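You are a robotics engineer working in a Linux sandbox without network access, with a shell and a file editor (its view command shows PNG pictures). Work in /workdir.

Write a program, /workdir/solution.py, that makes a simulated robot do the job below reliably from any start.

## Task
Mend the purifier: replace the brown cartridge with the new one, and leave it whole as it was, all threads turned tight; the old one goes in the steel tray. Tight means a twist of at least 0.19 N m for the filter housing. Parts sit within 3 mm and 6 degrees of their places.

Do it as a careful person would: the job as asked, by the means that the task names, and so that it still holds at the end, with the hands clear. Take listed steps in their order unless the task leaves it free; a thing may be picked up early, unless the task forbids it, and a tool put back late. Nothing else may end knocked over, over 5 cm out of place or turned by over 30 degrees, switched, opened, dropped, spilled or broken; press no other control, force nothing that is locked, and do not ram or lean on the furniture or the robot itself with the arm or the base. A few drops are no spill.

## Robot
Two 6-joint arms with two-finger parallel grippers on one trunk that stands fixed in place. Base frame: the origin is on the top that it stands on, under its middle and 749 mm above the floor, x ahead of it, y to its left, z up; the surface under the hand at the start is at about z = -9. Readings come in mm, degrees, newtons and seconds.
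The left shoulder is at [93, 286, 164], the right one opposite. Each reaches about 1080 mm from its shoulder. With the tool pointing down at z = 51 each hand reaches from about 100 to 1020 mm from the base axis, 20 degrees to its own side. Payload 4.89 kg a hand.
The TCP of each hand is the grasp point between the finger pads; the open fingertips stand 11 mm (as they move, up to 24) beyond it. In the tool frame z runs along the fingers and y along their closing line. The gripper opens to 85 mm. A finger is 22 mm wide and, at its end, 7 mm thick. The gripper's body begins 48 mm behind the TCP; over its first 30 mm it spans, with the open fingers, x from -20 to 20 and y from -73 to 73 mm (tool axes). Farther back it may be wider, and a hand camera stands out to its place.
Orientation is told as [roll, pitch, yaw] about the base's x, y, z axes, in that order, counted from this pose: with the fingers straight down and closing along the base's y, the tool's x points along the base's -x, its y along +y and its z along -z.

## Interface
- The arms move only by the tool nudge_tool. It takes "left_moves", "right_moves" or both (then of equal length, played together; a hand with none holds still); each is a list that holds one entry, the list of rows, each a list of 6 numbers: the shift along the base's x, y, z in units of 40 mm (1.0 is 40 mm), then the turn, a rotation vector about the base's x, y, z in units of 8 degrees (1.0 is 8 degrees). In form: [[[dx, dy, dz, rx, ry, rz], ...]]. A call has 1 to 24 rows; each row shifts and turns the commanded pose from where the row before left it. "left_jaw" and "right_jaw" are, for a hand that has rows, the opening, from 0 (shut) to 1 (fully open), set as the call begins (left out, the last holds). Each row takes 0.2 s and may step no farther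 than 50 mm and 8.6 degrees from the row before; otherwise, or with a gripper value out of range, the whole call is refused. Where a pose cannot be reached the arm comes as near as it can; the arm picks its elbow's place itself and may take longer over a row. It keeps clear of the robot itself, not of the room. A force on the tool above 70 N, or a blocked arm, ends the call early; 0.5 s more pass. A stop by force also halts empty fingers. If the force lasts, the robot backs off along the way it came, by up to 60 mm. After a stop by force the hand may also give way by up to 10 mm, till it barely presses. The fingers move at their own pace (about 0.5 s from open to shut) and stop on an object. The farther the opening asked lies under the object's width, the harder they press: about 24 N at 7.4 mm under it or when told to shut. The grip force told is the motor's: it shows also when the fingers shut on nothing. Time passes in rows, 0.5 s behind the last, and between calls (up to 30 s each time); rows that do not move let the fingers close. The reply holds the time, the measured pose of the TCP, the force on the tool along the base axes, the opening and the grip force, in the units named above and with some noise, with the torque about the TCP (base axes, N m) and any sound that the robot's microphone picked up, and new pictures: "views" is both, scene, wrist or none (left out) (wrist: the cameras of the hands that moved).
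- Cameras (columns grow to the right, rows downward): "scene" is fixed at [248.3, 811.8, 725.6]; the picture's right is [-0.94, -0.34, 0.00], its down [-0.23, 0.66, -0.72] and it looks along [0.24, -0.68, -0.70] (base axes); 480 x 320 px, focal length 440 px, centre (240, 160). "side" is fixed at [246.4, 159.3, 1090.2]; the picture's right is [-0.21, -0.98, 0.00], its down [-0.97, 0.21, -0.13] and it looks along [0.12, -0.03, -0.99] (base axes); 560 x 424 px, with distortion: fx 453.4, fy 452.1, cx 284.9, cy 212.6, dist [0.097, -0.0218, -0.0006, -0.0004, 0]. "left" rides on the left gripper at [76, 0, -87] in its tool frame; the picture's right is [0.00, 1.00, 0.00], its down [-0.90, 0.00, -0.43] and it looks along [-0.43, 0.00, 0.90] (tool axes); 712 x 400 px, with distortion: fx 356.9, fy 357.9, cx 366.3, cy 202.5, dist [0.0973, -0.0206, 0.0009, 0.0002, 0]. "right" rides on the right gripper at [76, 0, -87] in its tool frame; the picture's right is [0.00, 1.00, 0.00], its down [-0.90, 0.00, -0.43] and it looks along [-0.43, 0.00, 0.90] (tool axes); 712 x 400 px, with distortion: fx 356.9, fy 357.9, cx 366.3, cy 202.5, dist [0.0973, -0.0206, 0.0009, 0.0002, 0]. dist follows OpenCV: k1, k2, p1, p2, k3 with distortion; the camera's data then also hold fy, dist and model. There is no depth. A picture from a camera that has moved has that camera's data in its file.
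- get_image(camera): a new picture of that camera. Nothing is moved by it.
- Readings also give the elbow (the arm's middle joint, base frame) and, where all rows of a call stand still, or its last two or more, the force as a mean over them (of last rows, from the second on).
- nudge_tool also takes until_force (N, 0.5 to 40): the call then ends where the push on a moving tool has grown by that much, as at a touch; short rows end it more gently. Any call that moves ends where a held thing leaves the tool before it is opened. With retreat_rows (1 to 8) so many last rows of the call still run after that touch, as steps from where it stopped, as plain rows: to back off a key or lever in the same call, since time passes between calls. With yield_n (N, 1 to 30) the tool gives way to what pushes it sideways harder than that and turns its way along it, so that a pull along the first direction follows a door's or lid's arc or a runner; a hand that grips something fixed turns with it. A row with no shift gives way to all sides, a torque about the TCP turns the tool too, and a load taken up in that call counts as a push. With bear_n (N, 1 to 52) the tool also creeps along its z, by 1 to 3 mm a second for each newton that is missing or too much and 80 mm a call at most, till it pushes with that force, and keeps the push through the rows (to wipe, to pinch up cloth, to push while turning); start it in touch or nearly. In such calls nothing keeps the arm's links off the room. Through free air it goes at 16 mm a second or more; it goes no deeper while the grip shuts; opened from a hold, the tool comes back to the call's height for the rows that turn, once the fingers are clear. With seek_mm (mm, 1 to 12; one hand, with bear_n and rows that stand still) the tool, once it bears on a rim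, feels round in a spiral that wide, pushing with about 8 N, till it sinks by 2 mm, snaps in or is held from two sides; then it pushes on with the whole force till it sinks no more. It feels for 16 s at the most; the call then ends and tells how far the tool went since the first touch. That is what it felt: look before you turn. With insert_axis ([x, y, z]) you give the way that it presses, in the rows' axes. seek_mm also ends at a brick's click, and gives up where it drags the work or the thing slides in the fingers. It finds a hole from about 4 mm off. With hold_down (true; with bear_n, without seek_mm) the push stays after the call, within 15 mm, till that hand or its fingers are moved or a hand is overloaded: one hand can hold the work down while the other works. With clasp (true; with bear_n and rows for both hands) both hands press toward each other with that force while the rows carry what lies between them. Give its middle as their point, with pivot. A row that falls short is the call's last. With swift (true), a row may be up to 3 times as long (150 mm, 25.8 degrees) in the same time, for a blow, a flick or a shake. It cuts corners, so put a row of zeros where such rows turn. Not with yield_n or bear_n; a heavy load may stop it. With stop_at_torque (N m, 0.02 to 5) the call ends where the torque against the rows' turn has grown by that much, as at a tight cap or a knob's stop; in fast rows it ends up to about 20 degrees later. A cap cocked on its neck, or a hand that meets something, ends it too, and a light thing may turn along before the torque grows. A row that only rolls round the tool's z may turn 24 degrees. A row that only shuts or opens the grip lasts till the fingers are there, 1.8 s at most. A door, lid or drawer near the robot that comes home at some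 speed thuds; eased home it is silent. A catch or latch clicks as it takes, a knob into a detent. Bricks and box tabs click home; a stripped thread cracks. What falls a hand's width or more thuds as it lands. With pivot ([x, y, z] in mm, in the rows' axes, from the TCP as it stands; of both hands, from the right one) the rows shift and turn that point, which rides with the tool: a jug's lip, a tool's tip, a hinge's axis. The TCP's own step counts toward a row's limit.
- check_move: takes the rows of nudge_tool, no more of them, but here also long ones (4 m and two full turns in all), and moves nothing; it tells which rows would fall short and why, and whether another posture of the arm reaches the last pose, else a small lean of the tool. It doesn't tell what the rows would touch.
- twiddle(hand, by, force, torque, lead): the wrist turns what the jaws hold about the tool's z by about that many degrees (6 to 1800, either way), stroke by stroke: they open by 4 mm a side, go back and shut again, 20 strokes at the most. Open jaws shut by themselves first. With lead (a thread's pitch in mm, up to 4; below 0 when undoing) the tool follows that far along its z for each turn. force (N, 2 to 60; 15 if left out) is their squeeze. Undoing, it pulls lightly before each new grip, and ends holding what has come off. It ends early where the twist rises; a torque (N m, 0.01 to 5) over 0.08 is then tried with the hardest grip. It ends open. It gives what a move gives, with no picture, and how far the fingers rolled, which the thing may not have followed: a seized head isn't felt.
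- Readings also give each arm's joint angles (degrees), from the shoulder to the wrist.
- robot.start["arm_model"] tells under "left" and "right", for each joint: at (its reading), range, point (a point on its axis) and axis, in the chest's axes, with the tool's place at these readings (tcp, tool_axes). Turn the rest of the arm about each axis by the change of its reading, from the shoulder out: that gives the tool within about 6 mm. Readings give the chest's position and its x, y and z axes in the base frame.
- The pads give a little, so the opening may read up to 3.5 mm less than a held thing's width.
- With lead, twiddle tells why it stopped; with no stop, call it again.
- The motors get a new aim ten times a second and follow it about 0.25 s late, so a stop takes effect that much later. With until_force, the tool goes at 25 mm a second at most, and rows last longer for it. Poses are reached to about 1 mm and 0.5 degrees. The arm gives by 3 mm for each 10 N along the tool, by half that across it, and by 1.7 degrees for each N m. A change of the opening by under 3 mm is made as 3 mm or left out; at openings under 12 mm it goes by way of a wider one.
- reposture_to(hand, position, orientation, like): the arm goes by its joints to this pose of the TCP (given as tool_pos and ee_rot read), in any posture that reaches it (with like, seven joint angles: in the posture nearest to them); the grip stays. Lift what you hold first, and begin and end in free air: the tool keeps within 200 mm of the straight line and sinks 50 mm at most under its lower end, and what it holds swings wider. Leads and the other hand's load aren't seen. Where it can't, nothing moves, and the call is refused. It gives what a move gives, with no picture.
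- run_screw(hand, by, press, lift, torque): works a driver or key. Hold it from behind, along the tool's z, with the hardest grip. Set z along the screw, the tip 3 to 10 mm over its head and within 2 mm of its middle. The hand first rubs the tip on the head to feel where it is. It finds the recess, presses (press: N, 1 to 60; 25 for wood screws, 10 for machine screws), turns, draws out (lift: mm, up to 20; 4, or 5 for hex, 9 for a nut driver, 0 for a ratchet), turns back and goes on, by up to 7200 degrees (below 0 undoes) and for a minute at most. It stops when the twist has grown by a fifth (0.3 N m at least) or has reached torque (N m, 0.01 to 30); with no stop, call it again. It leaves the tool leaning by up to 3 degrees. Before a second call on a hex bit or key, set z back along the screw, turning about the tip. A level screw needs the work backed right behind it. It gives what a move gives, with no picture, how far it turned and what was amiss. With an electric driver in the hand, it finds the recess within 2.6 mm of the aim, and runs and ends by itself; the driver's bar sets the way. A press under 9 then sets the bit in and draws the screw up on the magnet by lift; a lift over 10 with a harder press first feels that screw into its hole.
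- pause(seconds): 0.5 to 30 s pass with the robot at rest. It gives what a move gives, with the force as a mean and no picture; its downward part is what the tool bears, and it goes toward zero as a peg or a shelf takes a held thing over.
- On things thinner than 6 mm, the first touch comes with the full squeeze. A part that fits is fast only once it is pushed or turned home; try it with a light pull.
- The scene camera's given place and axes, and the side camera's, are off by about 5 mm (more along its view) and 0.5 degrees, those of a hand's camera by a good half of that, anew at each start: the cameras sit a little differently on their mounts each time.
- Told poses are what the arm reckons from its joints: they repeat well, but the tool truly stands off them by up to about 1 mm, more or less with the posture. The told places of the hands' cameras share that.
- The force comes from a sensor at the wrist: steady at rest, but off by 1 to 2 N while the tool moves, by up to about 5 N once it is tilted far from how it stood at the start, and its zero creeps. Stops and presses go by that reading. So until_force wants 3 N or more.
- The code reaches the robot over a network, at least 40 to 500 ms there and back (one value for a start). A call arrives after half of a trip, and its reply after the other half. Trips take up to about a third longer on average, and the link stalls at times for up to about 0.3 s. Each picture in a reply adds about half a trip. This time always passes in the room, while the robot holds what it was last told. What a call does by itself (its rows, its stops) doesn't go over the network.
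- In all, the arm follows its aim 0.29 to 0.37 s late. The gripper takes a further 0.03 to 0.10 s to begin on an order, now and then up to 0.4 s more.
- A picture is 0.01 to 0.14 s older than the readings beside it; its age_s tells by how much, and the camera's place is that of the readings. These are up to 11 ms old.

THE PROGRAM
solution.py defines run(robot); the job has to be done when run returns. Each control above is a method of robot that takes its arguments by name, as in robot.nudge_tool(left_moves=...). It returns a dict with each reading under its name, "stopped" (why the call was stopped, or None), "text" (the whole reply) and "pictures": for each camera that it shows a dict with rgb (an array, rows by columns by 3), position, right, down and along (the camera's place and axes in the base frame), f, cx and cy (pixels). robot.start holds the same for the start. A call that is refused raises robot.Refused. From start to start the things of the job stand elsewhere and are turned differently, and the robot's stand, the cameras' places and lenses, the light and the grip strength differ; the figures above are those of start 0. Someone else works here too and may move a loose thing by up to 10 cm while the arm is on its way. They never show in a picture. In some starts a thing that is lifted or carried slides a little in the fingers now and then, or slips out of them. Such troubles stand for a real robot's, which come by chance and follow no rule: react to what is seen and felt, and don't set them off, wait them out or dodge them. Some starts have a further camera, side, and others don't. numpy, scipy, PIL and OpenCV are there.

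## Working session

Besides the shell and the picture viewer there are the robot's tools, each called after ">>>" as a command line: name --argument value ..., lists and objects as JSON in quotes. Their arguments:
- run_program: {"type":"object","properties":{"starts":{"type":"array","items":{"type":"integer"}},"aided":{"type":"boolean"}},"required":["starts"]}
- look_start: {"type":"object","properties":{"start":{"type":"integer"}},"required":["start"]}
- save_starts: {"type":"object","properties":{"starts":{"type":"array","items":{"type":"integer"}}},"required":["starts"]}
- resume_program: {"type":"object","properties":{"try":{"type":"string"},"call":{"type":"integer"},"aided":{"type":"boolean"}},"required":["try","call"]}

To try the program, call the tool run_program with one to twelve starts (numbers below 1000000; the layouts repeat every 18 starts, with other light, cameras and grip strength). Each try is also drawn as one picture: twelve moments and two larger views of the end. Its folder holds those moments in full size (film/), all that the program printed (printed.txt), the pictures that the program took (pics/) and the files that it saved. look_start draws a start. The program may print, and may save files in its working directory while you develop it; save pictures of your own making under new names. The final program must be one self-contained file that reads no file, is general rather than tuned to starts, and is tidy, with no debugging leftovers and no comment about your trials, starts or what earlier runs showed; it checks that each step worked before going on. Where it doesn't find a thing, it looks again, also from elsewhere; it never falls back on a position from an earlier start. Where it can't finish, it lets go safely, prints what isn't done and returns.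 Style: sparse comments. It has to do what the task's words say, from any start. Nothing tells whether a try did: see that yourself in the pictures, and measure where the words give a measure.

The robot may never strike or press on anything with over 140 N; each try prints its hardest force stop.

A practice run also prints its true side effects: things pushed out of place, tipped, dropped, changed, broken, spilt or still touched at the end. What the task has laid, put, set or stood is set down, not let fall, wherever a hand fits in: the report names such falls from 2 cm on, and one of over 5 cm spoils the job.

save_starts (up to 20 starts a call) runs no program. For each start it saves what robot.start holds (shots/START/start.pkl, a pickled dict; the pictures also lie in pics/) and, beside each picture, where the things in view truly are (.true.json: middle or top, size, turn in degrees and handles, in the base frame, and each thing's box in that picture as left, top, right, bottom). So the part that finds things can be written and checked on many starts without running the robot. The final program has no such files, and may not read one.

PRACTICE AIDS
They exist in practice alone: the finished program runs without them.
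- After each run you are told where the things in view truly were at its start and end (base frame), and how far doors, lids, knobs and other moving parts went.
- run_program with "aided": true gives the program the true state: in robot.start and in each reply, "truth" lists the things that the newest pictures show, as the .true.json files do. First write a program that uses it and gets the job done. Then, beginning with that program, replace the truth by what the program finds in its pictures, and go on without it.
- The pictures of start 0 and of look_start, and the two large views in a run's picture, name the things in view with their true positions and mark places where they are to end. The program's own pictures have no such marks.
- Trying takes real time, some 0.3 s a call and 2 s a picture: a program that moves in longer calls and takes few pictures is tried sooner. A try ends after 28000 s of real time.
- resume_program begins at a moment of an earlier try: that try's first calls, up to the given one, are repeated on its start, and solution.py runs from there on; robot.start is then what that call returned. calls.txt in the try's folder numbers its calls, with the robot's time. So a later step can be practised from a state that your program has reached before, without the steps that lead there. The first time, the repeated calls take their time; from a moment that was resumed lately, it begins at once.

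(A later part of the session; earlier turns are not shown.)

```bash
cd /workdir && cat build.sh && ls src dev && ./build.sh && python3 dev/faults3.py && tail -60 solution.py
```

```text
#!/bin/bash
cd /workdir; cat src/*.py > solution.py; [ "$1" = final ] || cat dev/spy.py >> solution.py; python3 -m py_compile solution.py && wc -l solution.py
dev:
70_job_old.txt
audit.py
base.py
collect.py
faults.py
faults2.py
faults3.py
mont.py
news.py
offline.py
plan1.txt
rec.py
resume.py
solution_046.py
solution_051.py
spy.py
sub.py
t_3007.py
t_4005.py
t_b.py
t_c.py
t_chk.py
t_col.py
t_drop.py
t_f.py
t_f2.py
t_f3.py
t_f4.py
t_fake.py
t_g.py
t_h.py
t_map.py
t_margin.py
t_mc.py
t_o.py
t_p.py
t_plan.py
t_plan2.py
t_plate.py
t_replay.py
t_s.py
t_search.py
t_side.py
t_tmp.py
t_why.py
truth_eyes.py
vis.py
why.py

src:
10_geometry.py
20_things.py
30_arm.py
40_vision.py
50_rig.py
60_eyes.py
70_job.py
1591 solution.py
def look(self, hand):
    S.view = v = _look(self, hand); S.n += 1; v.n = S.n
    p = dict(self.rig.reply['pictures'][hand.name]); p['rgb'] = cv2.imencode('.png', np.asarray(p['rgb']))[1]
    pickle.dump(dict(pic=p, hand=hand.name, robot=v.robot, pose=vars(hand.pose), mount=vars(v.mount), things={n: vars(t.pose) for n, t in self.things.items()}, lost=list(self.lost), table=self.rig.table, truth=self.rig.reply.get('truth')), open('v%03d.pkl' % S.n, 'wb'))
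    return v
Eyes.look = look
def moved(name, before): return S.rig.things[name].pose.p - before[name].p
spy(Eyes, 'confirm', lambda s, a, r, b, t: log(' confirm v%d' % S.n, a[0].name[0], a[1], '%.2f' % S.score[-1], moved(a[1], b), err(a[1]), r or ''))
spy(Eyes, 'held', lambda s, a, r, b, t: log(' held v%d' % S.n, a[1], '%.2f' % agreement([S.view], *S.rig.group(a[1])), a[0].load[a[1]].p, np.degrees(a[0].load[a[1]].R[:2, 2]), 'open %.1f' % a[0].opening, err(a[1]), '%.1fs' % t))
spy(Eyes, 'search', lambda s, a, r, b, t: log(' search', a[1], '%.2f' % agreement(a[0], *s.among(a[1])), s.things[a[1]].pose.p, 'tilt %.0f' % s.things[a[1]].pose.tilt(), err(a[1]), r or '', '%.0fs' % t))
spy(Eyes, 'mount_by_fingers', lambda s, a, r, b, t: log(' mount', a[0].name, '%.2f' % S.score[-1], s.mounts[a[0]].p, len(a[1])))
spy(Eyes, 'calibrate', lambda s, a, r, b, t: log(' calibrate', moved('purifier', b), s.things['purifier'].pose.p, err('bar'), r or ''))
spy(Hand, 'touch', lambda s, a, r, b, t: r and log('  touch', sys._getframe(2).f_code.co_name, s.pose.p - a[0].p, s.read('wrist_force'), r))
spy(Hand, 'twist', lambda s, a, r, b, t: log('  twist %.2f' % r, s.read('wrist_force'), '%.1f' % s.joints[5]))
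spy(Worker, 'stroke', lambda s, a, r, b, t: log('  stroke', r and np.round(r), a[0].pose.p, a[0].read('wrist_force'), a[0].read('wrist_torque')[2]))
spy(Worker, 'close', lambda s, a, r, b, t: log('  close', a[1], '%.1f' % a[0].opening, a[0].read('gripper_force'), a[0].read('wrist_force'), r or ''))
def heard(s, a, r, b, t):
    for l in S.rig.reply['text'].split('\n'):
        if any(w in l for w in ('thud', 'click', 'crack', 'sound', 'left the', 'out of reach', 'blocked', 'above 70')): log('  TEXT', l[:200])
        if l.startswith('stops so far') and l != getattr(S, 'stops', l[:0]) and ': 0' not in l: S.stops = l; log('  FORCE STOP', l, S.rig.reply['stopped'], [f.name for f in traceback.extract_stack()[-9:]], s.pose.p, S.rig.reply['text'][:300])
spy(Hand, 'follow', heard)
_attempt = Job.attempt
def attempt(self, what, *a):
    S.rig = self.rig; log('STEP', what); return _attempt(self, what, *a)
Job.attempt = attempt
_print = print
def print(*a, **k):
    _print(*a, **k)
    if 'file' not in k: log('PRINT', *a)
_run = run
def run(robot):
    S.log = open('log.txt', 'w')
    try: _run(robot)
    except Exception: log(traceback.format_exc()); raise
spy(Worker, 'set_down', lambda s, a, r, b, t: log(' set_down', a[0].name[0], a[1], a[2].p, 'tilt %.0f' % a[2].tilt(), r or ''))

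KINDS = [('stand the new','new',4,12),('bar off','bar',4,8),('unscrew','housing',6,27),('cage off','cage',5,20),('brown','old',3,7),('new cartridge in','new',3,7),('cage back','cage',4,16),('tight','housing',4,16),('bar back','bar',3,8)]
def plan(start):
    if not hasattr(S, 'plan'):
        p = np.array(start['pictures']['scene']['position']); r = np.random.default_rng(np.abs(p * 10).astype(int))
        S.plan = [(k[0], k[1], int(r.integers(*k[2:]))) for k in (KINDS[i] for i in sorted(r.choice(9, 3, replace=False)))]
        if any(length(p - q) < .3 for q in []): S.plan = []
    return S.plan
_follow2, _attempt2 = Hand.follow, Job.attempt
def attempt2(self, what, *a):
    todo = plan(self.rig.robot.start)
    if todo and 'stand the new' == todo[0][0] and 'bar off' in what: todo.pop(0)
    S.what, S.rows = what, 0; return _attempt2(self, what, *a)
Job.attempt = attempt2
def follow2(self, poses, jaw=None, **k):
    todo = plan(self.rig.robot.start)
    if todo and todo[0][0] in S.what and todo[0][1] in self.load:
        n = todo[0][2] - S.rows; S.rows += len(poses)
        if n < len(poses) and 'views' not in k:
            if n > 0 and not _follow2(self, poses[:n], jaw, **k): return False
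            log('DROP', todo.pop(0), self.pose.p); w = self.opening
            _follow2(self, [self.aim], w + 5); _follow2(self, [self.aim], w - 14)
            self.rig.reply['stopped'] = 'dropped'; return False
    return _follow2(self, poses, jaw, **k)
Hand.follow = follow2
```

>>> run_program --starts '[4005,4013,4014,4015,4016,4017]' --aided true

```text
start 4005: the program ran to its end; ended at 832 s after 370 calls; force stops 0; side effects: none; picture: runs/053_start4005/film.png
truly, at the start (base frame, mm): purifier base middle [214.0, 94.0, 84.0], turned -127.0 degrees; new cartridge middle [259.0, 297.0, 10.0], turned -58.0 degrees; carbon block middle [202.0, 78.0, 76.0], turned -127.0 degrees; guard cage middle [259.0, 155.0, 80.0], turned -127.0 degrees; guard cage middle [202.0, 78.0, 80.0], turned -127.0 degrees; locking bar middle [230.0, 117.0, 155.0], turned -127.0 degrees; filter housing middle [259.0, 155.0, 89.0], turned -127.0 degrees; filter housing middle [202.0, 78.0, 89.0], turned -127.0 degrees; brown cartridge middle [259.0, 155.0, 76.0], turned -127.0 degrees; scrap top [301.0, -197.0, -5.0], turned -76.0 degrees; purifier leaflet middle [540.0, 176.0, 123.0], turned -83.0 degrees; steel tray middle [301.0, -197.0, 11.0], turned -76.0 degrees; peg stand middle [334.0, 397.0, 4.0], turned -86.0 degrees
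truly, at the end (base frame, mm): purifier base middle [213.0, 95.0, 84.0], turned -126.0 degrees; new cartridge middle [258.0, 155.0, 76.0], turned 69.0 degrees; carbon block middle [202.0, 79.0, 76.0], turned -126.0 degrees; guard cage middle [259.0, 155.0, 80.0], turned -122.0 degrees; guard cage middle [202.0, 79.0, 80.0], turned -126.0 degrees; locking bar middle [230.0, 117.0, 155.0], turned -126.0 degrees; filter housing middle [258.0, 155.0, 89.0], turned -165.0 degrees; filter housing middle [201.0, 78.0, 89.0], turned -126.0 degrees; brown cartridge middle [301.0, -199.0, 36.0], turned -90.0 degrees; scrap top [301.0, -197.0, -5.0], turned -76.0 degrees; purifier leaflet middle [540.0, 176.0, 123.0], turned -83.0 degrees; peg stand middle [334.0, 397.0, 4.0], turned -86.0 degrees
Trying to unscrew the housing: the housing is not in the fingers
Trying to take the cage off: the cage is not in the fingers
Trying to put the brown cartridge in the tray: the old is not in the fingers
The cartridge is replaced and the purifier is closed.

start 4013: the program ran to its end; ended at 822 s after 377 calls; force stops 0; side effects: none; picture: runs/053_start4013/film.png
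truly, at the start (base frame, mm): purifier base middle [264.0, 209.0, 89.0], turned -80.0 degrees; new cartridge middle [215.0, 534.0, 15.0], turned -125.0 degrees; carbon block middle [268.0, 190.0, 81.0], turned -80.0 degrees; guard cage middle [252.0, 283.0, 85.0], turned -80.0 degrees; guard cage middle [268.0, 190.0, 85.0], turned -80.0 degrees; locking bar middle [260.0, 236.0, 160.0], turned -80.0 degrees; filter housing middle [252.0, 283.0, 94.0], turned -80.0 degrees; filter housing middle [268.0, 190.0, 94.0], turned -80.0 degrees; brown cartridge middle [252.0, 283.0, 81.0], turned -80.0 degrees; scrap top [286.0, -119.0, 0.0], turned -119.0 degrees; purifier leaflet middle [586.0, 74.0, 129.0], turned -81.0 degrees; peg stand middle [321.0, 447.0, 9.0], turned -88.0 degrees; steel tray middle [286.0, -119.0, 16.0], turned -119.0 degrees
truly, at the end (base frame, mm): purifier base middle [264.0, 211.0, 89.0], turned -80.0 degrees; new cartridge middle [251.0, 285.0, 81.0], turned 175.0 degrees; carbon block middle [268.0, 191.0, 81.0], turned -80.0 degrees; guard cage middle [251.0, 285.0, 85.0], turned -80.0 degrees; guard cage middle [268.0, 191.0, 85.0], turned -80.0 degrees; locking bar middle [259.0, 238.0, 160.0], turned -80.0 degrees; filter housing middle [251.0, 284.0, 94.0], turned 176.0 degrees; filter housing middle [267.0, 191.0, 94.0], turned -80.0 degrees; brown cartridge middle [288.0, -120.0, 42.0], turned -89.0 degrees; scrap top [286.0, -119.0, 0.0], turned -119.0 degrees; peg stand middle [322.0, 446.0, 9.0], turned -89.0 degrees
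Trying to stand the new cartridge up: the new is not in the fingers
Trying to unscrew the housing: the housing is not in the fingers
Trying to put the brown cartridge in the tray: the old does not come free
The cartridge is replaced and the purifier is closed.

start 4014: the program ran to its end; ended at 835 s after 328 calls; force stops 0; side effects: none; picture: runs/053_start4014/film.png
truly, at the start (base frame, mm): purifier base middle [337.0, 112.0, 86.0], turned -135.0 degrees; new cartridge middle [382.0, 400.0, 47.0], turned 5.0 degrees; carbon block middle [322.0, 98.0, 78.0], turned -135.0 degrees; guard cage middle [390.0, 165.0, 82.0], turned -135.0 degrees; guard cage middle [322.0, 98.0, 82.0], turned -135.0 degrees; locking bar middle [356.0, 131.0, 157.0], turned -135.0 degrees; filter housing middle [390.0, 165.0, 91.0], turned -135.0 degrees; filter housing middle [322.0, 98.0, 91.0], turned -135.0 degrees; brown cartridge middle [390.0, 165.0, 78.0], turned -135.0 degrees; scrap top [281.0, -192.0, -3.0], turned -83.0 degrees; purifier leaflet middle [586.0, 60.0, 126.0], turned -103.0 degrees; peg stand middle [398.0, 379.0, 6.0], turned -130.0 degrees; steel tray middle [281.0, -192.0, 13.0], turned -83.0 degrees
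truly, at the end (base frame, mm): purifier base middle [336.0, 112.0, 86.0], turned -135.0 degrees; new cartridge middle [389.0, 165.0, 78.0], turned -2.0 degrees; carbon block middle [322.0, 98.0, 78.0], turned -135.0 degrees; guard cage middle [389.0, 165.0, 82.0], turned -136.0 degrees; guard cage middle [322.0, 98.0, 82.0], turned -135.0 degrees; locking bar middle [356.0, 131.0, 157.0], turned -135.0 degrees; filter housing middle [390.0, 165.0, 91.0], turned -146.0 degrees; filter housing middle [322.0, 98.0, 91.0], turned -135.0 degrees; brown cartridge middle [281.0, -192.0, 39.0], turned -118.0 degrees; scrap top [281.0, -192.0, -3.0], turned -83.0 degrees; peg stand middle [398.0, 379.0, 6.0], turned -130.0 degrees
Trying to take the locking bar off: the bar is not in the fingers
Trying to put the new cartridge in: the new does not come free
Trying to screw the housing tight: the housing is not in the fingers
The cartridge is replaced and the purifier is closed.

start 4015: the program ran to its end; ended at 812 s after 363 calls; force stops 0; side effects: none; picture: runs/053_start4015/film.png
truly, at the start (base frame, mm): purifier base middle [236.0, 114.0, 86.0], turned -90.0 degrees; new cartridge middle [298.0, 413.0, 11.0], turned 128.0 degrees; carbon block middle [236.0, 94.0, 78.0], turned -90.0 degrees; guard cage middle [235.0, 189.0, 82.0], turned -90.0 degrees; guard cage middle [236.0, 94.0, 82.0], turned -90.0 degrees; locking bar middle [236.0, 142.0, 156.0], turned -90.0 degrees; filter housing middle [235.0, 189.0, 91.0], turned -90.0 degrees; filter housing middle [236.0, 94.0, 91.0], turned -90.0 degrees; brown cartridge middle [235.0, 189.0, 78.0], turned -90.0 degrees; scrap top [312.0, -238.0, -3.0], turned -78.0 degrees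; purifier leaflet middle [493.0, 6.0, 125.0], turned -80.0 degrees; steel tray middle [312.0, -238.0, 13.0], turned -78.0 degrees; peg stand middle [205.0, 321.0, 6.0], turned -76.0 degrees
truly, at the end (base frame, mm): purifier base middle [235.0, 116.0, 86.0], turned -90.0 degrees; new cartridge middle [235.0, 191.0, 78.0], turned 46.0 degrees; carbon block middle [235.0, 95.0, 78.0], turned -90.0 degrees; guard cage middle [236.0, 190.0, 82.0], turned -89.0 degrees; guard cage middle [235.0, 95.0, 82.0], turned -90.0 degrees; locking bar middle [235.0, 143.0, 156.0], turned -90.0 degrees; filter housing middle [235.0, 191.0, 91.0], turned -57.0 degrees; filter housing middle [235.0, 96.0, 91.0], turned -90.0 degrees; brown cartridge middle [312.0, -240.0, 38.0], turned -90.0 degrees; scrap top [312.0, -238.0, -3.0], turned -78.0 degrees
Trying to put the brown cartridge in the tray: the old is not in the fingers
Trying to put the cage back: the cage is not in the fingers
Trying to put the locking bar back: the bar is not in the fingers
The cartridge is replaced and the purifier is closed.

start 4016: the program ran to its end; ended at 863 s after 375 calls; force stops 0; side effects: none; picture: runs/053_start4016/film.png
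truly, at the start (base frame, mm): purifier base middle [271.0, 115.0, 91.0], turned -55.0 degrees; new cartridge middle [371.0, 389.0, 52.0], turned 109.0 degrees; carbon block middle [282.0, 98.0, 83.0], turned -55.0 degrees; guard cage middle [227.0, 176.0, 87.0], turned -55.0 degrees; guard cage middle [282.0, 98.0, 87.0], turned -55.0 degrees; locking bar middle [255.0, 137.0, 162.0], turned -55.0 degrees; filter housing middle [227.0, 176.0, 96.0], turned -55.0 degrees; filter housing middle [282.0, 98.0, 96.0], turned -55.0 degrees; brown cartridge middle [227.0, 176.0, 83.0], turned -55.0 degrees; scrap top [347.0, -154.0, 2.0], turned -66.0 degrees; purifier leaflet middle [571.0, 52.0, 131.0], turned -95.0 degrees; steel tray middle [347.0, -154.0, 18.0], turned -66.0 degrees
truly, at the end (base frame, mm): purifier base middle [270.0, 115.0, 91.0], turned -55.0 degrees; new cartridge middle [227.0, 175.0, 83.0], turned 51.0 degrees; carbon block middle [282.0, 98.0, 83.0], turned -55.0 degrees; guard cage middle [227.0, 176.0, 87.0], turned -42.0 degrees; guard cage middle [282.0, 98.0, 87.0], turned -55.0 degrees; locking bar middle [254.0, 137.0, 162.0], turned -56.0 degrees; filter housing middle [227.0, 176.0, 96.0], turned 25.0 degrees; filter housing middle [282.0, 98.0, 96.0], turned -55.0 degrees; brown cartridge middle [346.0, -155.0, 44.0], turned -85.0 degrees; scrap top [347.0, -154.0, 2.0], turned -66.0 degrees; peg stand middle [336.0, 398.0, 11.0], turned -76.0 degrees
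Trying to unscrew the housing: the housing is not in the fingers
Trying to screw the housing tight: the housing does not come free
Trying to screw the housing tight: the housing is not in the fingers
Trying to put the locking bar back: the bar is not in the fingers
The cartridge is replaced and the purifier is closed.

start 4017: the program ran to its end; ended at 1640 s after 636 calls; force stops 0; side effects: none; picture: runs/053_start4017/film.png
truly, at the start (base frame, mm): purifier base middle [279.0, 186.0, 91.0], turned -99.0 degrees; new cartridge middle [358.0, 367.0, 17.0], turned 42.0 degrees; carbon block middle [277.0, 166.0, 83.0], turned -99.0 degrees; guard cage middle [291.0, 260.0, 87.0], turned -99.0 degrees; guard cage middle [277.0, 166.0, 87.0], turned -99.0 degrees; locking bar middle [284.0, 213.0, 162.0], turned -98.0 degrees; filter housing middle [290.0, 260.0, 97.0], turned -99.0 degrees; filter housing middle [276.0, 166.0, 97.0], turned -99.0 degrees; brown cartridge middle [291.0, 260.0, 83.0], turned -99.0 degrees; scrap top [398.0, -145.0, 2.0], turned -119.0 degrees; peg stand middle [286.0, 474.0, 11.0], turned -108.0 degrees; steel tray middle [398.0, -145.0, 18.0], turned -119.0 degrees; purifier leaflet middle [569.0, 184.0, 131.0], turned -79.0 degrees
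truly, at the end (base frame, mm): purifier base middle [278.0, 187.0, 91.0], turned -98.0 degrees; new cartridge middle [289.0, 262.0, 83.0], turned 68.0 degrees; carbon block middle [276.0, 167.0, 83.0], turned -98.0 degrees; guard cage middle [289.0, 262.0, 87.0], turned -86.0 degrees; guard cage middle [276.0, 167.0, 87.0], turned -98.0 degrees; locking bar middle [59.0, 138.0, 14.0], turned -98.0 degrees; filter housing middle [289.0, 261.0, 97.0], turned -75.0 degrees; filter housing middle [276.0, 167.0, 97.0], turned -98.0 degrees; brown cartridge middle [397.0, -144.0, 44.0], turned 163.0 degrees; scrap top [398.0, -145.0, 2.0], turned -119.0 degrees; purifier leaflet middle [569.0, 184.0, 131.0], turned -79.0 degrees; peg stand middle [286.0, 474.0, 11.0], turned -108.0 degrees
Trying to unscrew the housing: the housing is not in the fingers
Trying to put the brown cartridge in the tray: the old does not come free
Trying to put the new cartridge in: the new does not come free
Trying to put the locking bar back: the bar is not where it was
Trying to put the locking bar back: the bar is nowhere to be seen
Trying to put the locking bar back: the bar is nowhere to be seen
Trying to put the locking bar back: the bar is not where it was
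Trying to put the locking bar back: the bar is not where it was
Trying to put the locking bar back: the bar is not where it was
Trying to put the locking bar back: the bar is not where it was
Trying to put the locking bar back: the bar is not where it was
Trying to put the locking bar back: the bar is not where it was
Trying to put the locking bar back: the bar is not where it was
Not done: put the locking bar back, take the hands away
```

```bash
cd /workdir && grep -n -i "bar\|PRINT\|DROP" runs/053_start4017/log.txt | head -120
```

```text
18: 144.9 STEP take the locking bar off
19: 151.3  confirm v13 l bar 0.87 [-0.1 -1.  -0. ] err [0.6 0.5 1.4] 
20: 157.4  confirm v14 l bar 0.83 [-0.1  0.2 -0.1] err [0.5 0.7 1.3] 
21: 160.3   close bar 14.0 37.0 [-0.7 -0.3  0.7] 
22: 166.9  held v15 bar 0.74 [-1.5 -0.1 37.4] [ 2.  -0.1] open 14.0 err [ 0.4 -0.2 -0.9] 1.0s
24: 180.8  confirm v16 l bar 0.90 [ 0.6 -0.5 -0.1] err [ 0.6 -0.5  1.3] 
25: 180.8  set_down l bar [130.  150.   -0.6] tilt 0 
41: 256.4 DROP ('unscrew', 'housing', 11) [289.5 258.2 211.8]
43: 259.0 PRINT Trying to unscrew the housing: the housing is not in the fingers
72: 479.2 DROP ('brown', 'old', 5) [289.2 260.9 142.7]
75: 483.4 PRINT Trying to put the brown cartridge in the tray: the old does not come free
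88: 544.4 DROP ('new cartridge in', 'new', 3) [401.4 129.3  89.3]
91: 548.8 PRINT Trying to put the new cartridge in: the new does not come free
144: 800.0 STEP put the locking bar back
145: 807.4  confirm v58 l bar 0.90 [-0.2 -1.1 -0.1] err [ 0.5 -0.7  1.3] 
146: 813.5  confirm v59 l bar 0.15 [0. 0. 0.] err [71.5 11.3  1.3] FAIL
147: 813.5 PRINT Trying to put the locking bar back: the bar is not where it was
148: 839.4  search bar 0.02 [130.5 149.3  -0.7] tilt 0 err [71.5 11.3  1.3] FAIL 175s
149: 839.4 PRINT Trying to put the locking bar back: the bar is nowhere to be seen
150: 902.2  search bar 0.02 [130.5 149.3  -0.7] tilt 0 err [71.5 11.3  1.3] FAIL 334s
151: 902.2 PRINT Trying to put the locking bar back: the bar is nowhere to be seen
152: 964.7  search bar 0.52 [ 51.4 716.2   9.1] tilt 58 err [-13.9 590.2   3.7]  312s
153:1015.0  confirm v85 l bar 0.29 [0. 0. 0.] err [-13.9 590.2   3.7] FAIL
154:1015.0 PRINT Trying to put the locking bar back: the bar is not where it was
155:1069.6  search bar 0.51 [ 51.9 715.1   8.7] tilt 58 err [-13.6 589.    3.2]  522s
156:1118.7  confirm v101 l bar 0.27 [0. 0. 0.] err [-13.6 589.    3.2] FAIL
157:1118.7 PRINT Trying to put the locking bar back: the bar is not where it was
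158:1173.6  search bar 0.52 [ 57.4 712.3   8.7] tilt 58 err [ -8.8 585.7   3.2]  502s
159:1221.9  confirm v117 l bar 0.28 [0. 0. 0.] err [ -8.8 585.7   3.2] FAIL
160:1221.9 PRINT Trying to put the locking bar back: the bar is not where it was
161:1276.6  search bar 0.57 [ 68.4 716.    9.6] tilt 58 err [  1.6 589.1   4.2]  482s
162:1321.6  confirm v133 l bar 0.18 [0. 0. 0.] err [  1.6 589.1   4.2] FAIL
163:1321.6 PRINT Trying to put the locking bar back: the bar is not where it was
164:1377.6  search bar 0.56 [ 68.4 716.    9.6] tilt 58 err [  1.7 589.    4.2]  453s
165:1422.4  confirm v149 l bar 0.15 [0. 0. 0.] err [  1.7 589.    4.2] FAIL
166:1422.4 PRINT Trying to put the locking bar back: the bar is not where it was
167:1476.7  search bar 0.70 [ 49.2 728.5  11. ] tilt 62 err [-12.  604.5   4.5]  494s
168:1527.0  confirm v165 l bar 0.31 [0. 0. 0.] err [-12.  604.5   4.5] FAIL
169:1527.0 PRINT Trying to put the locking bar back: the bar is not where it was
170:1585.5  search bar 0.71 [ 47.9 727.7  11. ] tilt 62 err [-13.4 603.7   4.5]  125s
171:1631.8  confirm v181 l bar 0.31 [0. 0. 0.] err [-13.4 603.7   4.5] FAIL
172:1631.8 PRINT Trying to put the locking bar back: the bar is not where it was
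173:1639.5 PRINT Not done: put the locking bar back, take the hands away
```

View /workdir/runs/053_start4017/film.png

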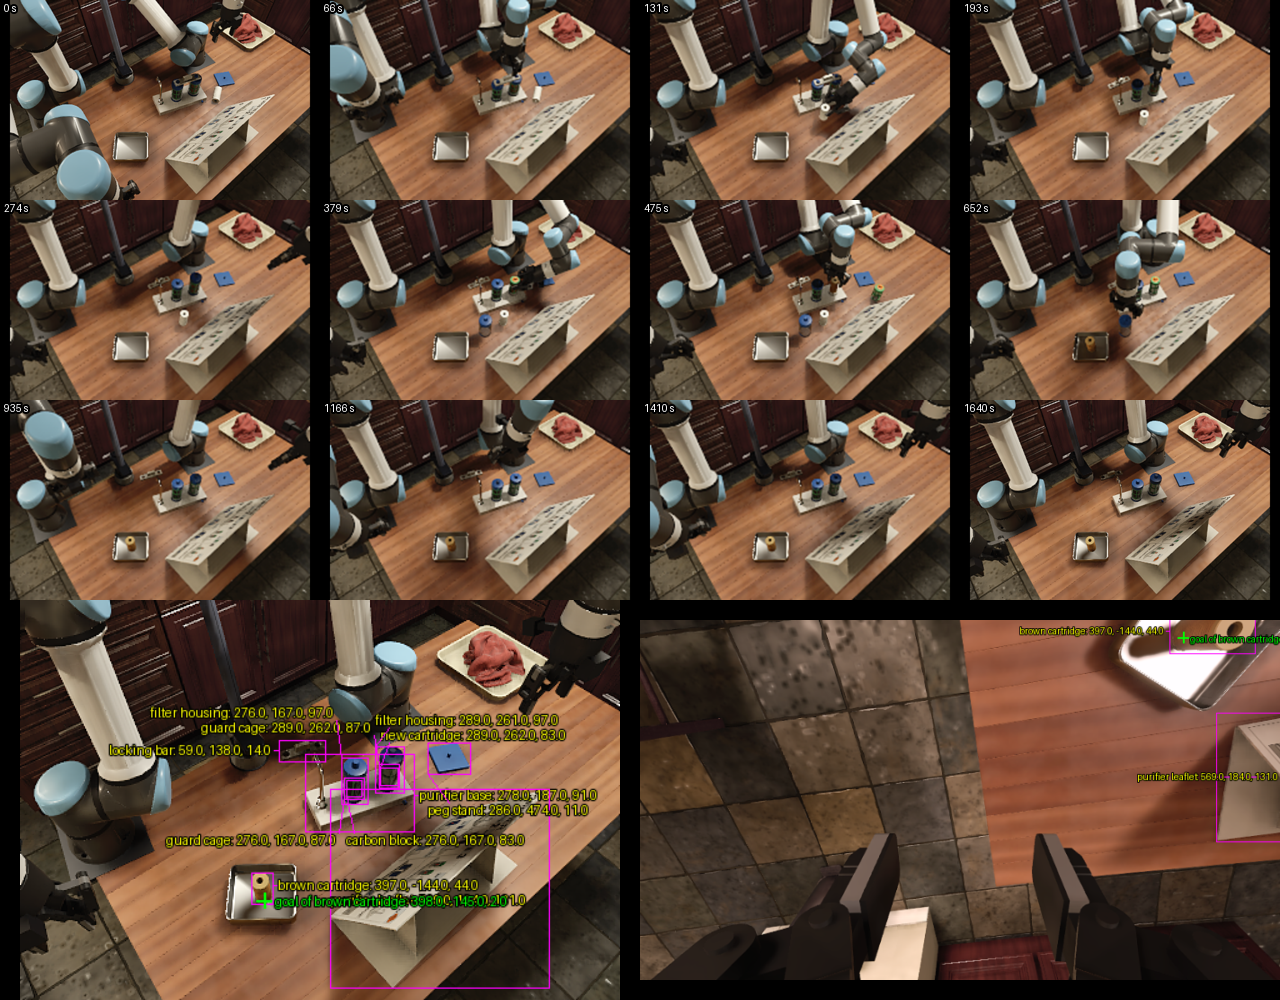

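```bash
cd /workdir && cat src/60_eyes.py
```

```text
# ---------------------------------------------------------------- looking

LEVEL = (5, 5, 0.3, 0, 0, 4)
FREE = (5, 5, 6, 0, 0, 4)
TUMBLED = (5, 5, 6, 6, 6, 6)
GRIPPED = (2, 0.5, 2, 0.3, 3, 0.3)


class Eyes:
    def __init__(self, rig):
        self.rig, self.things = rig, rig.things
        self.mounts = {hand: Pose() for hand in rig.hands}
        self.lost, self.handled = {*FIXTURES, "new"}, {*PIECES} - {"new"}
        self.misses, self.origins = {name: [] for name in SHAPES}, {name: [] for name in SHAPES}
        self.calibrated, self.bare, self.background = False, np.zeros((0, 3)), []

    def look(self, hand):
        hand.follow([hand.aim], views="wrist")
        hand.aim = hand.pose
        robot = np.r_[hand.body(), hand.other.body()]
        return View(self.rig.reply["pictures"][hand.name], self.mounts[hand], robot)

    def tour(self, stops):
        """Each hand's views, with its poses, from those of the stops that it can get to."""
        seen = {hand: {} for hand in self.rig.hands}
        for hand, pose in stops:
            with suppress(Trouble):
                hand.go(pose, None if hand.load else OPEN)
                view = self.look(hand)
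                seen[hand][view] = hand.pose
        return seen

    def mount_by_fingers(self, hand, seen):
        """The open fingers in its pictures tell where on the hand a camera sits."""
        camera, fingers = None, Thing("fingers", Pose())
        views = [copy(view) for view in seen]
        for view, pose in zip(views, seen.values()):
            camera = view.told = pose.inverse() * view.told
            view.remount(Pose())
        seeds = []
        for depth in range(-15, 16, 3) if views else ():
            fingers.pose = Pose(camera.p * depth / length(camera.p))
            seeds.append(fingers.pose + slide(views, [fingers], [], 8, 0.5)[1])
        if best_fit(views, [fingers], [], seeds, (4, 4, 4, 0, 0, 0.2), camera) < FOUND:
            raise Trouble(f"the {hand.name} camera does not show its fingers")
        self.mounts[hand] = camera.inverse() * fingers.pose.inverse() * camera
        for view in seen:
            view.remount(self.mounts[hand])

    def orient(self, views):
        """Its two housings look alike, so the plinth alone tells which way round the purifier stands."""
        group, _ = self.rig.group("purifier")
        ways = [group[0].pose, group[0].pose * level((SPAN, 0, 0), 180)]
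        housings = [Thing("housing", pose + HOUSING_Z * UP) for pose in ways]
        put(group, max(ways, key=lambda pose: fit(views, [Thing("plinth", pose)], housings, LEVEL)))

    def calibrate(self, seen):
        """Close views round the purifier give the table's height and the tilt of the cameras."""
        left, right = self.rig.hands
        above = self.rig.seat("bar")(90 * UP)
        ranked = [Room(left, OPEN).ranked([tool(above, yaw + d) for d in (0, 30, 60)]) for yaw in (-150, -30, 90)]
        stops = sorted((options[0][1] for options in ranked if options), key=lambda pose: left.arm.joints(pose)[5])
        close = list(self.tour([(left, pose) for pose in stops])[left])
        group, others = self.rig.group("purifier")
        fit(close + list(seen[left]), group, others, FREE, askew=0.4)
        if fit(close, group, others, FREE) < FOUND:
            raise Trouble("the purifier does not show from close by")
        fit(list(seen[right]), group, others, np.zeros(6), askew=0.2)
        self.mounts = {hand: list(seen[hand])[0].mount for hand in seen}
        self.rig.table, self.calibrated = group[0].pose.p[2], True
        for name in ("cage", "stopper", "old"):
            self.things[name] = Thing(name, self.rig.seat(name))

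    def ground(self, views, sought=None):
        """Points on all that the thing sought can rest on."""
        known = [thing for thing in self.things.values() if thing.name not in {*self.lost, sought}]
        ground, self.bare = table_top(views, known, self.rig.table)
        for thing in known if sought in PIECES else ():
            inside = np.abs(thing.pose.inverse()(ground) - thing.parts[0].centre) < thing.parts[0].half
            ground[inside[:, 0] & inside[:, 1], 2] += FLOORS.get(thing.name, 0)
        return ground

    def among(self, name):
        group, others = self.rig.group(name)
        return group, [thing for thing in others if thing.name not in self.lost]

    def guesses(self, views, name):
        """Batches of poses to try a thing at, the usual ones first, each with its spread."""
        group, others = self.among(name)
        ground = self.ground(views, name)
        yield [group[0].pose] + resting(views, group, others, ground, TILTS[name]), LEVEL
        if name in PIECES:
            yield lodged(views, group, others, self.rig.table, [0]), FREE
            caught = lodged(views, group, others, self.rig.table, [15, 35])
            yield caught + resting(views, group, others, ground, [15, 35, 55, 75, 110]), TUMBLED

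    def search(self, views, name):
        """Finds a thing anew. Once it has been handled, what showed elsewhere before the work began cannot be it."""
        group, others = self.among(name)
        before, found = group[0].pose, None
        least = FOUND if name in {*self.lost, *FIXTURES} else CLEAR
        for poses, spread in self.guesses(views, name):
            best = least
            for guess in poses:
                score = best_fit(views, group, others, [guess], spread if self.calibrated else FREE)
                pose = group[0].pose
                merit = score - 0.08 * group[0].near(self.misses[name], 30)
                expected = guess is before or spread == FREE or group[0].near(self.origins[name], 50)
                if merit > best and (expected or name not in self.handled
                                     or score > fit(self.background, group, others, spread) + 0.15):
                    found, best, least = pose, merit, merit + 0.08
            put(group, before)
            if spread == FREE and found and (least > 0.74 or name not in self.handled and not self.misses[name]):
                break
        put(group, found or before)
        if name in self.lost and not found:
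            raise Trouble(f"the {name} is nowhere to be seen")

    def trace(self, views, name, reach, least):
        """Whether a thing shows within reach of where it should be; if so, its pose is corrected."""
        group, others = self.among(name)
        before = group[0].pose
        poses = [before, before + slide(views, group, others, reach, reach / 12)[1]]
        if best_fit(views, group, others, poses, LEVEL, favour=0.08) >= least:
            return True
        put(group, before)
        return False

    def in_sight(self, views, name):
        if name in PIECES and (self.rig.holder(name) or self.rig.nested(name)[0] != name):
            return False
        thing, others = self.things[name], self.among(name)[1]
        return any(view.shows(thing.pose(thing.corners), others).mean() > 0.7 for view in views)

    def moved(self, views, name):
        """Whether a thing is seen to be gone from its place, whatever became of what rides on it."""
        group, others = self.among(name)
        return (self.in_sight(views, name) and not self.trace(views, name, 6, CLEAR)
                and fit(views, [copy(group[0])], group[1:] + others, LEVEL) < CLEAR)

    def survey(self, shifts):
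        """Looks over the table, once for each shift of the viewpoints, and finds what is lost or was moved."""
        left, right = self.rig.hands
        stops = [(left, 540, 400), (left, 350, 420), (right, 370, -110), (right, 350, -310), (left, 350, 130)]
        seen = self.tour([(hand, tool((x, y, 400), 0, 20) + shift) for (hand, x, y), shift in product(stops, shifts)])
        views = [*seen[left], *seen[right]]
        if not self.calibrated:
            for hand in seen:
                self.mount_by_fingers(hand, seen[hand])
            away = level(-1e4 * UP, -90)
            self.things.update({name: Thing(name, away) for name in self.lost})
            self.things.update({name: Thing(name, self.rig.seat(name)) for name in ("bar", "housing")})
            self.search(views, "purifier")
            self.orient(views)
            self.rig.table = self.things["purifier"].pose.p[2]
            self.search(views, "leaflet")
            self.calibrate(seen)
            self.lost -= {"purifier", "leaflet"}
        for name in (*FIXTURES, *PIECES):
            if name in self.lost or self.moved(views, name):
                self.search(views, name)
            self.lost.discard(name)
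            if not self.background or name not in self.handled:
                self.origins[name].append(self.things[name].centre)
        self.ground(views)
        self.background = self.background or views

    def lose(self, name, why):
        self.lost.add("cage" if name == "stopper" else name)
        if name not in self.handled:
            self.misses[name] = self.misses[name][-2:] + [self.things[name].centre]
        raise Trouble(f"the {name} {why}")

    def confirm(self, hand, name, reach, view=None):
        if not self.trace([view or self.look(hand)], name, reach, CONFIRMED):
            hand.failed.append(hand.aim)
            self.lose(name, "is not where it was")

    def held(self, hand, name):
        """Measures how a piece sits in the fingers, and gives the view."""
        view, (group, others) = self.look(hand), self.rig.group(name)
        slid = [hand.pose * Pose((x, 0, z), turn([0, angle, 0])) * hand.load[name]
                for x, z, angle in product((-4, 0, 4), (-4, 0, 4, 8, 12), range(-15, 16, 5))]
        if fit([view], group, others, GRIPPED, hand.pose) < 0.8:
            pose = group[0].pose
            if best_fit([view], group, others, [pose] + slid, GRIPPED, hand.pose, 0.08) < CONFIRMED:
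                put(group, pose)
        hand.load = {thing.name: hand.pose.inverse() * thing.pose for thing in group}
        return view
```

```bash
cd /workdir && cat src/40_vision.py
```

```text
# ---------------------------------------------------------------- pictures

BINS, TILE = 8, 96
CLEAR, FOUND, CONFIRMED = 0.62, 0.5, 0.4
HEADINGS = {("purifier", 0): range(0, 360, 4), ("leaflet", 60): range(-44, 45, 2), ("stand", 0): range(0, 90, 9),
            ("tray", 0): range(0, 180, 6), ("bar", 0): range(-90, 90, 6),
            ("old", 90): range(0, 180, 9), ("new", 90): range(0, 180, 9)}
TIPS = Pose((0, 27, 120))  # the middle between the open fingertips, in a hand camera's frame


def ramp(value, zero, one):
    return np.clip((value - zero) / (one - zero), 0, 1)


def sample(image, pixels):
    return cv2.remap(image, pixels.astype(np.float32), None, cv2.INTER_LINEAR, borderMode=cv2.BORDER_REPLICATE)


def passes(points, eye, spheres):
    """Which sight lines pass through which spheres."""
    sight, centres = points - eye, spheres[:, :3] - eye
    reach = length(sight)[:, None]
    along = sight @ centres.T / reach
    nearest = np.clip(along, 0, reach)
    return length(centres) ** 2 - 2 * along * nearest + nearest ** 2 < spheres[:, 3] ** 2


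class View:
    def __init__(self, picture, mount, robot):
        axes = Rotation.from_matrix(np.c_[picture["right"], picture["down"], picture["along"]])
        self.told = Pose(picture["position"], axes.as_matrix())
        self.remount(mount)
        self.focal = np.array([picture["f"], picture.get("fy", picture["f"])])
        self.middle = np.array([picture["cx"], picture["cy"]])
        self.lens = picture.get("dist", np.zeros(5))
        self.robot = robot[length(robot[:, :3] - self.camera.p) > robot[:, 3] + 15]
        self.rgb = cv2.GaussianBlur(np.asarray(picture["rgb"], np.float32), (0, 0), 0.8)
        self.size = np.array(self.rgb.shape[1::-1])

        tones = self.rgb @ np.array([[1 / 3, 1, -0.6], [1 / 3, 0, 1.2], [1 / 3, -1, -0.6]], np.float32)
        dx, dy = (cv2.Scharr(tones, -1, *order, scale=1 / 32) for order in ((1, 0), (0, 1)))
        self.tensor = np.dstack([(dx * dx).sum(2), (dx * dy).sum(2), (dy * dy).sum(2)])
        grain = np.sqrt(np.percentile(self.tensor[::3, ::3, 0] + self.tensor[::3, ::3, 2], 30))
        self.floor = np.float32(0.7 * grain) + 0.01 * cv2.blur(tones[..., 0], (9, 9))

    def remount(self, mount):
        self.mount, self.camera = mount, self.told * mount
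        self.inverse = self.camera.inverse()

    def project(self, points):
        local = self.inverse(points)
        x, y = np.clip(local[..., :2] / np.maximum(local[..., 2:], 1e-3), -1.4, 1.4).T
        k1, k2, p1, p2, k3 = self.lens
        r2 = x * x + y * y
        radial = 1 + r2 * (k1 + r2 * (k2 + r2 * k3)) + 2 * (p1 * y + p2 * x)
        return np.array([x * radial + p2 * r2, y * radial + p1 * r2]).T * self.focal + self.middle

    def at(self, image, points):
        u, v = np.clip(np.rint(self.project(points)), 0, self.size - 1).astype(int).T
        return image[v, u]

    def swept(self, points, shifts):
        """The flat pixel index of each point at each level shift."""
        pixels = self.project(points)
        slopes = np.dstack([self.project(points + axis) - pixels for axis in np.eye(3)[:2]])
        u, v = (np.clip(slopes[:, i] @ shifts.T + pixels[:, i:i + 1] + 0.5, 0, self.size[i] - 1).astype(int)
                for i in (0, 1))
        return v * self.size[0] + u

    def inside(self, pixels):
        return np.all((pixels > 3) & (pixels < self.size - 4), axis=-1)

    def shows(self, points, things):
        eye = self.camera.p
        shown = self.inside(self.project(points))
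        shown[shown] = ~passes(points[shown], eye, self.robot).any(axis=1)
        for thing in things:
            near = shown & passes(points, eye, np.r_[thing.centre, thing.radius][None])[:, 0]
            if near.any():
                shown[near] = ~thing.hides(points[near], eye)
        return shown

    def outline(self, group, others, stride=1):
        """The edge points of a group that should show, their pixels and their normals there."""
        marks = np.vstack([thing.marks(self.camera.p) for thing in group])[::stride]
        marks = marks[self.shows(marks[:, :3], group + others)]
        pixels = self.project(marks[:, :3])
        along = self.project(marks[:, :3] + 0.1 * marks[:, 3:]) - pixels
        return marks[:, :3], pixels, along[:, ::-1] * [1, -1] / (length(along)[:, None] + 1e-9)

    @staticmethod
    def across(tensor, c, s):
        """How much more the picture changes in the direction (c, s) than square to it."""
        xx, xy, yy = np.moveaxis(tensor, -1, 0)
        power = np.abs(xx * c * c + 2 * xy * c * s + yy * s * s)
        return np.sqrt(power) - 0.8 * np.sqrt(np.abs(xx + yy - power))

    def edges(self, pixels, normals, reach):
        """How far along each normal the nearest clear edge lies, and how clear it is."""
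        steps, rows = np.arange(-reach - 1.0, reach + 2), np.arange(len(pixels))
        tensor = sample(self.tensor, pixels[:, None] + steps[:, None] * normals[:, None])
        contrast = self.across(tensor, normals[:, :1], normals[:, 1:]) / sample(self.floor, pixels[:, None])
        before, here, after = contrast[:, :-2], contrast[:, 1:-1], contrast[:, 2:]
        peaks = np.maximum(here, 0) * (here > before) * (here >= after)
        best = rows, np.argmax(peaks / (peaks + 4) * np.exp(-0.7 * (steps[1:-1] / reach) ** 2), axis=1)
        bend = np.maximum(2 * here - before - after, 1e-6)[best]
        offset = steps[1:-1][best[1]] + np.clip((after - before)[best] / (2 * bend), -0.5, 0.5)
        return offset, ramp(peaks[best], 0.7, 2.0)

    @cached_property
    def edge_maps(self):
        tensor = self.tensor / self.floor[..., None] ** 2
        angles = np.arange(BINS, dtype=np.float32) * np.float32(np.pi / BINS)
        maps = (ramp(self.across(tensor, np.cos(a), np.sin(a)), 1.0, 3.5) for a in angles)
        return np.array([cv2.blur(cv2.dilate((255 * m).astype(np.uint8), None), (3, 3)) for m in maps])

    @cached_property
    def colours(self):
        r, g, b = np.moveaxis(np.log(cv2.blur(self.rgb, (3, 3)) + 6), 2, 0)
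        warmth = r - b
        wood = np.percentile(warmth[::4, ::4], 70)
        return {"blue": ramp(warmth, 0.05, -0.15),
                "green": ramp(g - np.maximum(r, b), 0.03, 0.15),
                "orange": ramp(warmth, 0.3, 0.6) * ramp(r - g, 0.1, 0.25),
                "brown": ramp(warmth, 0.2, 0.45) * ramp(r - g, 0.0, 0.1),
                "white": ramp(warmth, max(wood, 0.25), max(wood, 0.25) - 0.16) * ramp(warmth, -0.25, -0.1)}


def agreement(views, group, others):
    """From 0 to 1, how well the views bear out the edges and colours of a group where it stands."""
    hits, tints = [np.zeros(24)], [np.full(1, 0.5)]
    for view in views:
        points, pixels, normals = view.outline(group, others)
        if len(points):
            offset, clear = view.edges(pixels, normals, 3)
            tolerance = 1.1 + 0.6 * view.focal[0] / length(points - view.camera.p)
            hits.append(clear * (np.abs(offset) < tolerance))
        tints += [view.at(view.colours[colour], skin) for colour, skin in patches(view, group, others)]
    return np.concatenate(hits).mean() * ramp(np.concatenate(tints).mean(), -0.2, 0.6)


def patches(view, group, others):
    for thing in group:
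        for part in thing.parts:
            if part.colour:
                skin = thing.pose(part.skin)
                yield part.colour, skin[view.shows(skin, group + others)]


def fit(views, group, others, spread, frame=None, askew=0.0):
    """Moves a group as one till its edges lie on those in the views, and tells how well they agree.

    The spread is how far it is likely to be off, along and about the axes of the frame. A camera
    that may sit askew by so many degrees is set right as well.
    """
    frame = frame or Pose(group[0].centre)
    prior, total = np.diag(1 / (np.square([*spread, askew, askew, askew]) + 1e-8)), np.zeros(9)
    for reach in (8, 5, 3, 2, 2):
        rows = [np.zeros((0, 11))]
        for view in views:
            points, pixels, normals = view.outline(group, others)
            if len(points):
                moves = [*frame.R.T] + [np.cross(np.radians(axis), points - pivot.p)
                                        for pivot in (frame, view.camera * TIPS) for axis in pivot.R.T]
                slopes = [((view.project(points + 0.1 * m) - pixels) * normals).sum(axis=1) * 10 for m in moves]
                rows.append(np.transpose([*slopes, *view.edges(pixels, normals, reach)]))
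        rows = np.vstack(rows)
        slopes, offset, clear, step = rows[:, :9], rows[:, 9], rows[:, 10], np.zeros(9)
        for scale in (1.0, 0.6, 0.4, 0.3):
            weighted = slopes.T * clear / (1 + ((offset - slopes @ step) / (scale * (reach + 1))) ** 2) ** 2 / 4
            step = np.linalg.solve(weighted @ slopes + prior, weighted @ offset - prior @ total)
        total += step
        put(group, frame * Pose(step[:3], turn(step[3:6])) * frame.inverse() * group[0].pose)
        for view in views:
            view.remount(view.mount * TIPS * Pose(R=turn(-step[6:])) * TIPS.inverse())
    return agreement(views, group, others)


def slide(views, group, others, reach, step):
    """The level shift at which a group matches best, and a rough score for it."""
    ticks = np.arange(-(reach // step), reach // step + 1) * step
    shifts = np.array(list(product(ticks, ticks)), np.float32)
    edges, tints = [np.zeros((30, len(shifts)), np.uint8)], [np.full((1, len(shifts)), 128, np.uint8)]
    for view in views:
        points, _, normals = view.outline(group, others, 2)
        if len(points) > 5:
            bins = np.rint(heading(normals.T) * BINS / 180).astype(int) % BINS
            edges.append(view.edge_maps.take(view.swept(points, shifts) + bins[:, None] * view.size.prod()))
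            for colour, skin in patches(view, group, others):
                tints.append(255 * view.colours[colour].take(view.swept(skin[::3], shifts)))
    scores = np.vstack(edges).mean(axis=0) * (50 + np.vstack(tints).mean(axis=0))
    return scores.max(), np.r_[shifts[scores.argmax()], 0]


def best_fit(views, group, others, poses, spread, frame=None, favour=0.0):
    """Fits a group from each of the poses and keeps the best result; the first has so much in its favour."""
    results = [(0.0, 0.0, group[0].pose)]
    for i, pose in enumerate(poses):
        put(group, pose)
        score = fit(views, group, others, spread, frame)
        results.append((score + favour * (i == 0 and score > CONFIRMED), score, group[0].pose))
    _, score, pose = max(results, key=first)
    put(group, pose)
    return score


def leading(found, count):
    return [pose for _, pose in sorted(found, key=first, reverse=True)[:count]]


def resting(views, group, others, ground, tilts):
    """The most likely poses of a group that rests on any of these ground points, at any of these tilts."""
    lead, obstacles, found = group[0], Obstacles([thing for thing in others if thing.name != "tray"]), []
    before, part = lead.pose, [part for part in lead.parts if part.colour][-1]
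    core = (0.7 * lead.beads + 0.3 * np.r_[lead.middle, 0]) * [1, 1, 1, 0]
    for tilt in tilts:
        posture = lead.tipped(tilt)
        posture += posture(part.centre) * [-1, -1, 0]
        probes = ground + posture(part.centre)
        votes = sum(v.shows(probes, others) * (v.at(v.colours[part.colour], probes) - 0.35) for v in views)
        tiles = np.c_[TILE * np.rint(ground[:, :2] / TILE), ground[:, 2]]
        yaws = HEADINGS.get((lead.name, tilt), range(0, 360, 9) if tilt else [0])
        for tile, yaw in product(np.unique(tiles[votes > 0], axis=0), yaws):
            put(group, level(tile, heading(before.R[:, 0]) + yaw) * posture)
            score, shift = slide(views, group, others, TILE / 2, 4)
            inside = placed(lead.pose + shift, core)
            if min(obstacles.gaps(inside).min(), bead_gap(inside, views[0].robot)) > 0:
                found.append((score, lead.pose + shift))
    put(group, before)
    return leading(found, 25)


def lodged(views, group, others, floor, tilts):
    """The most likely poses of a group that was caught somewhere on its way straight down."""
    lead, obstacles, found = group[0], Obstacles([thing for thing in others if thing.name == "purifier"]), []
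    before, centre = lead.pose, level(lead.centre, heading(lead.pose.R[:, 0]))
    leans = [turn(tilt * axis) for tilt in tilts for axis in circle(12 if tilt else 1)]
    for drop, lean in product(np.arange(-8, centre.p[2] - floor, 4), leans):
        put(group, centre * Pose(-drop * UP, lean) * Pose(-lead.middle))
        score, shift = slide(views, group, others, 27, 3)
        if obstacles.gaps(np.r_[lead.centre + shift, 0][None])[0] > 0:
            found.append((score, lead.pose + shift))
    put(group, before)
    return leading(found, 5 * len(tilts))


def table_top(views, things, height):
    """Grid points on the table, and those of them round which only bare wood shows."""
    xs, ys = range(60, 760, 10), range(-560, 760, 10)
    grid, wood = np.array(list(product(xs, ys, [height]))), np.zeros((len(xs), len(ys)), np.uint8)
    for view in views:
        shown = cv2.erode(np.uint8(view.shows(grid, things)).reshape(wood.shape), None)
        r, g, b = np.log(view.at(cv2.blur(view.rgb, (5, 5)), grid) + 6).T
        tones = np.c_[r - g, r - b, g]
        off = tones - np.median(tones[shown.ravel() > 0], axis=0)
        steep = np.sqrt(view.at(cv2.dilate(view.tensor[..., ::2].sum(axis=2), np.ones((7, 7))), grid)) / np.exp(g)
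        odd = (off[:, 0] > 0.3) | (r - b < 0) | (np.abs(off[:, 2]) > 0.9) | (steep > 0.16)
        wood |= shown & ~cv2.dilate(shown & odd.reshape(wood.shape), np.ones((5, 5)))
    margin = 10 * cv2.distanceTransform(np.pad(wood, 1), cv2.DIST_L2, 5)[1:-1, 1:-1]
    top = cv2.fillConvexPoly(0 * wood, cv2.convexHull(cv2.findNonZero(np.uint8(margin > 25))), 1)
    return grid[cv2.dilate(top, np.ones((5, 5))).ravel() > 0], grid[margin.ravel() > 25]
```

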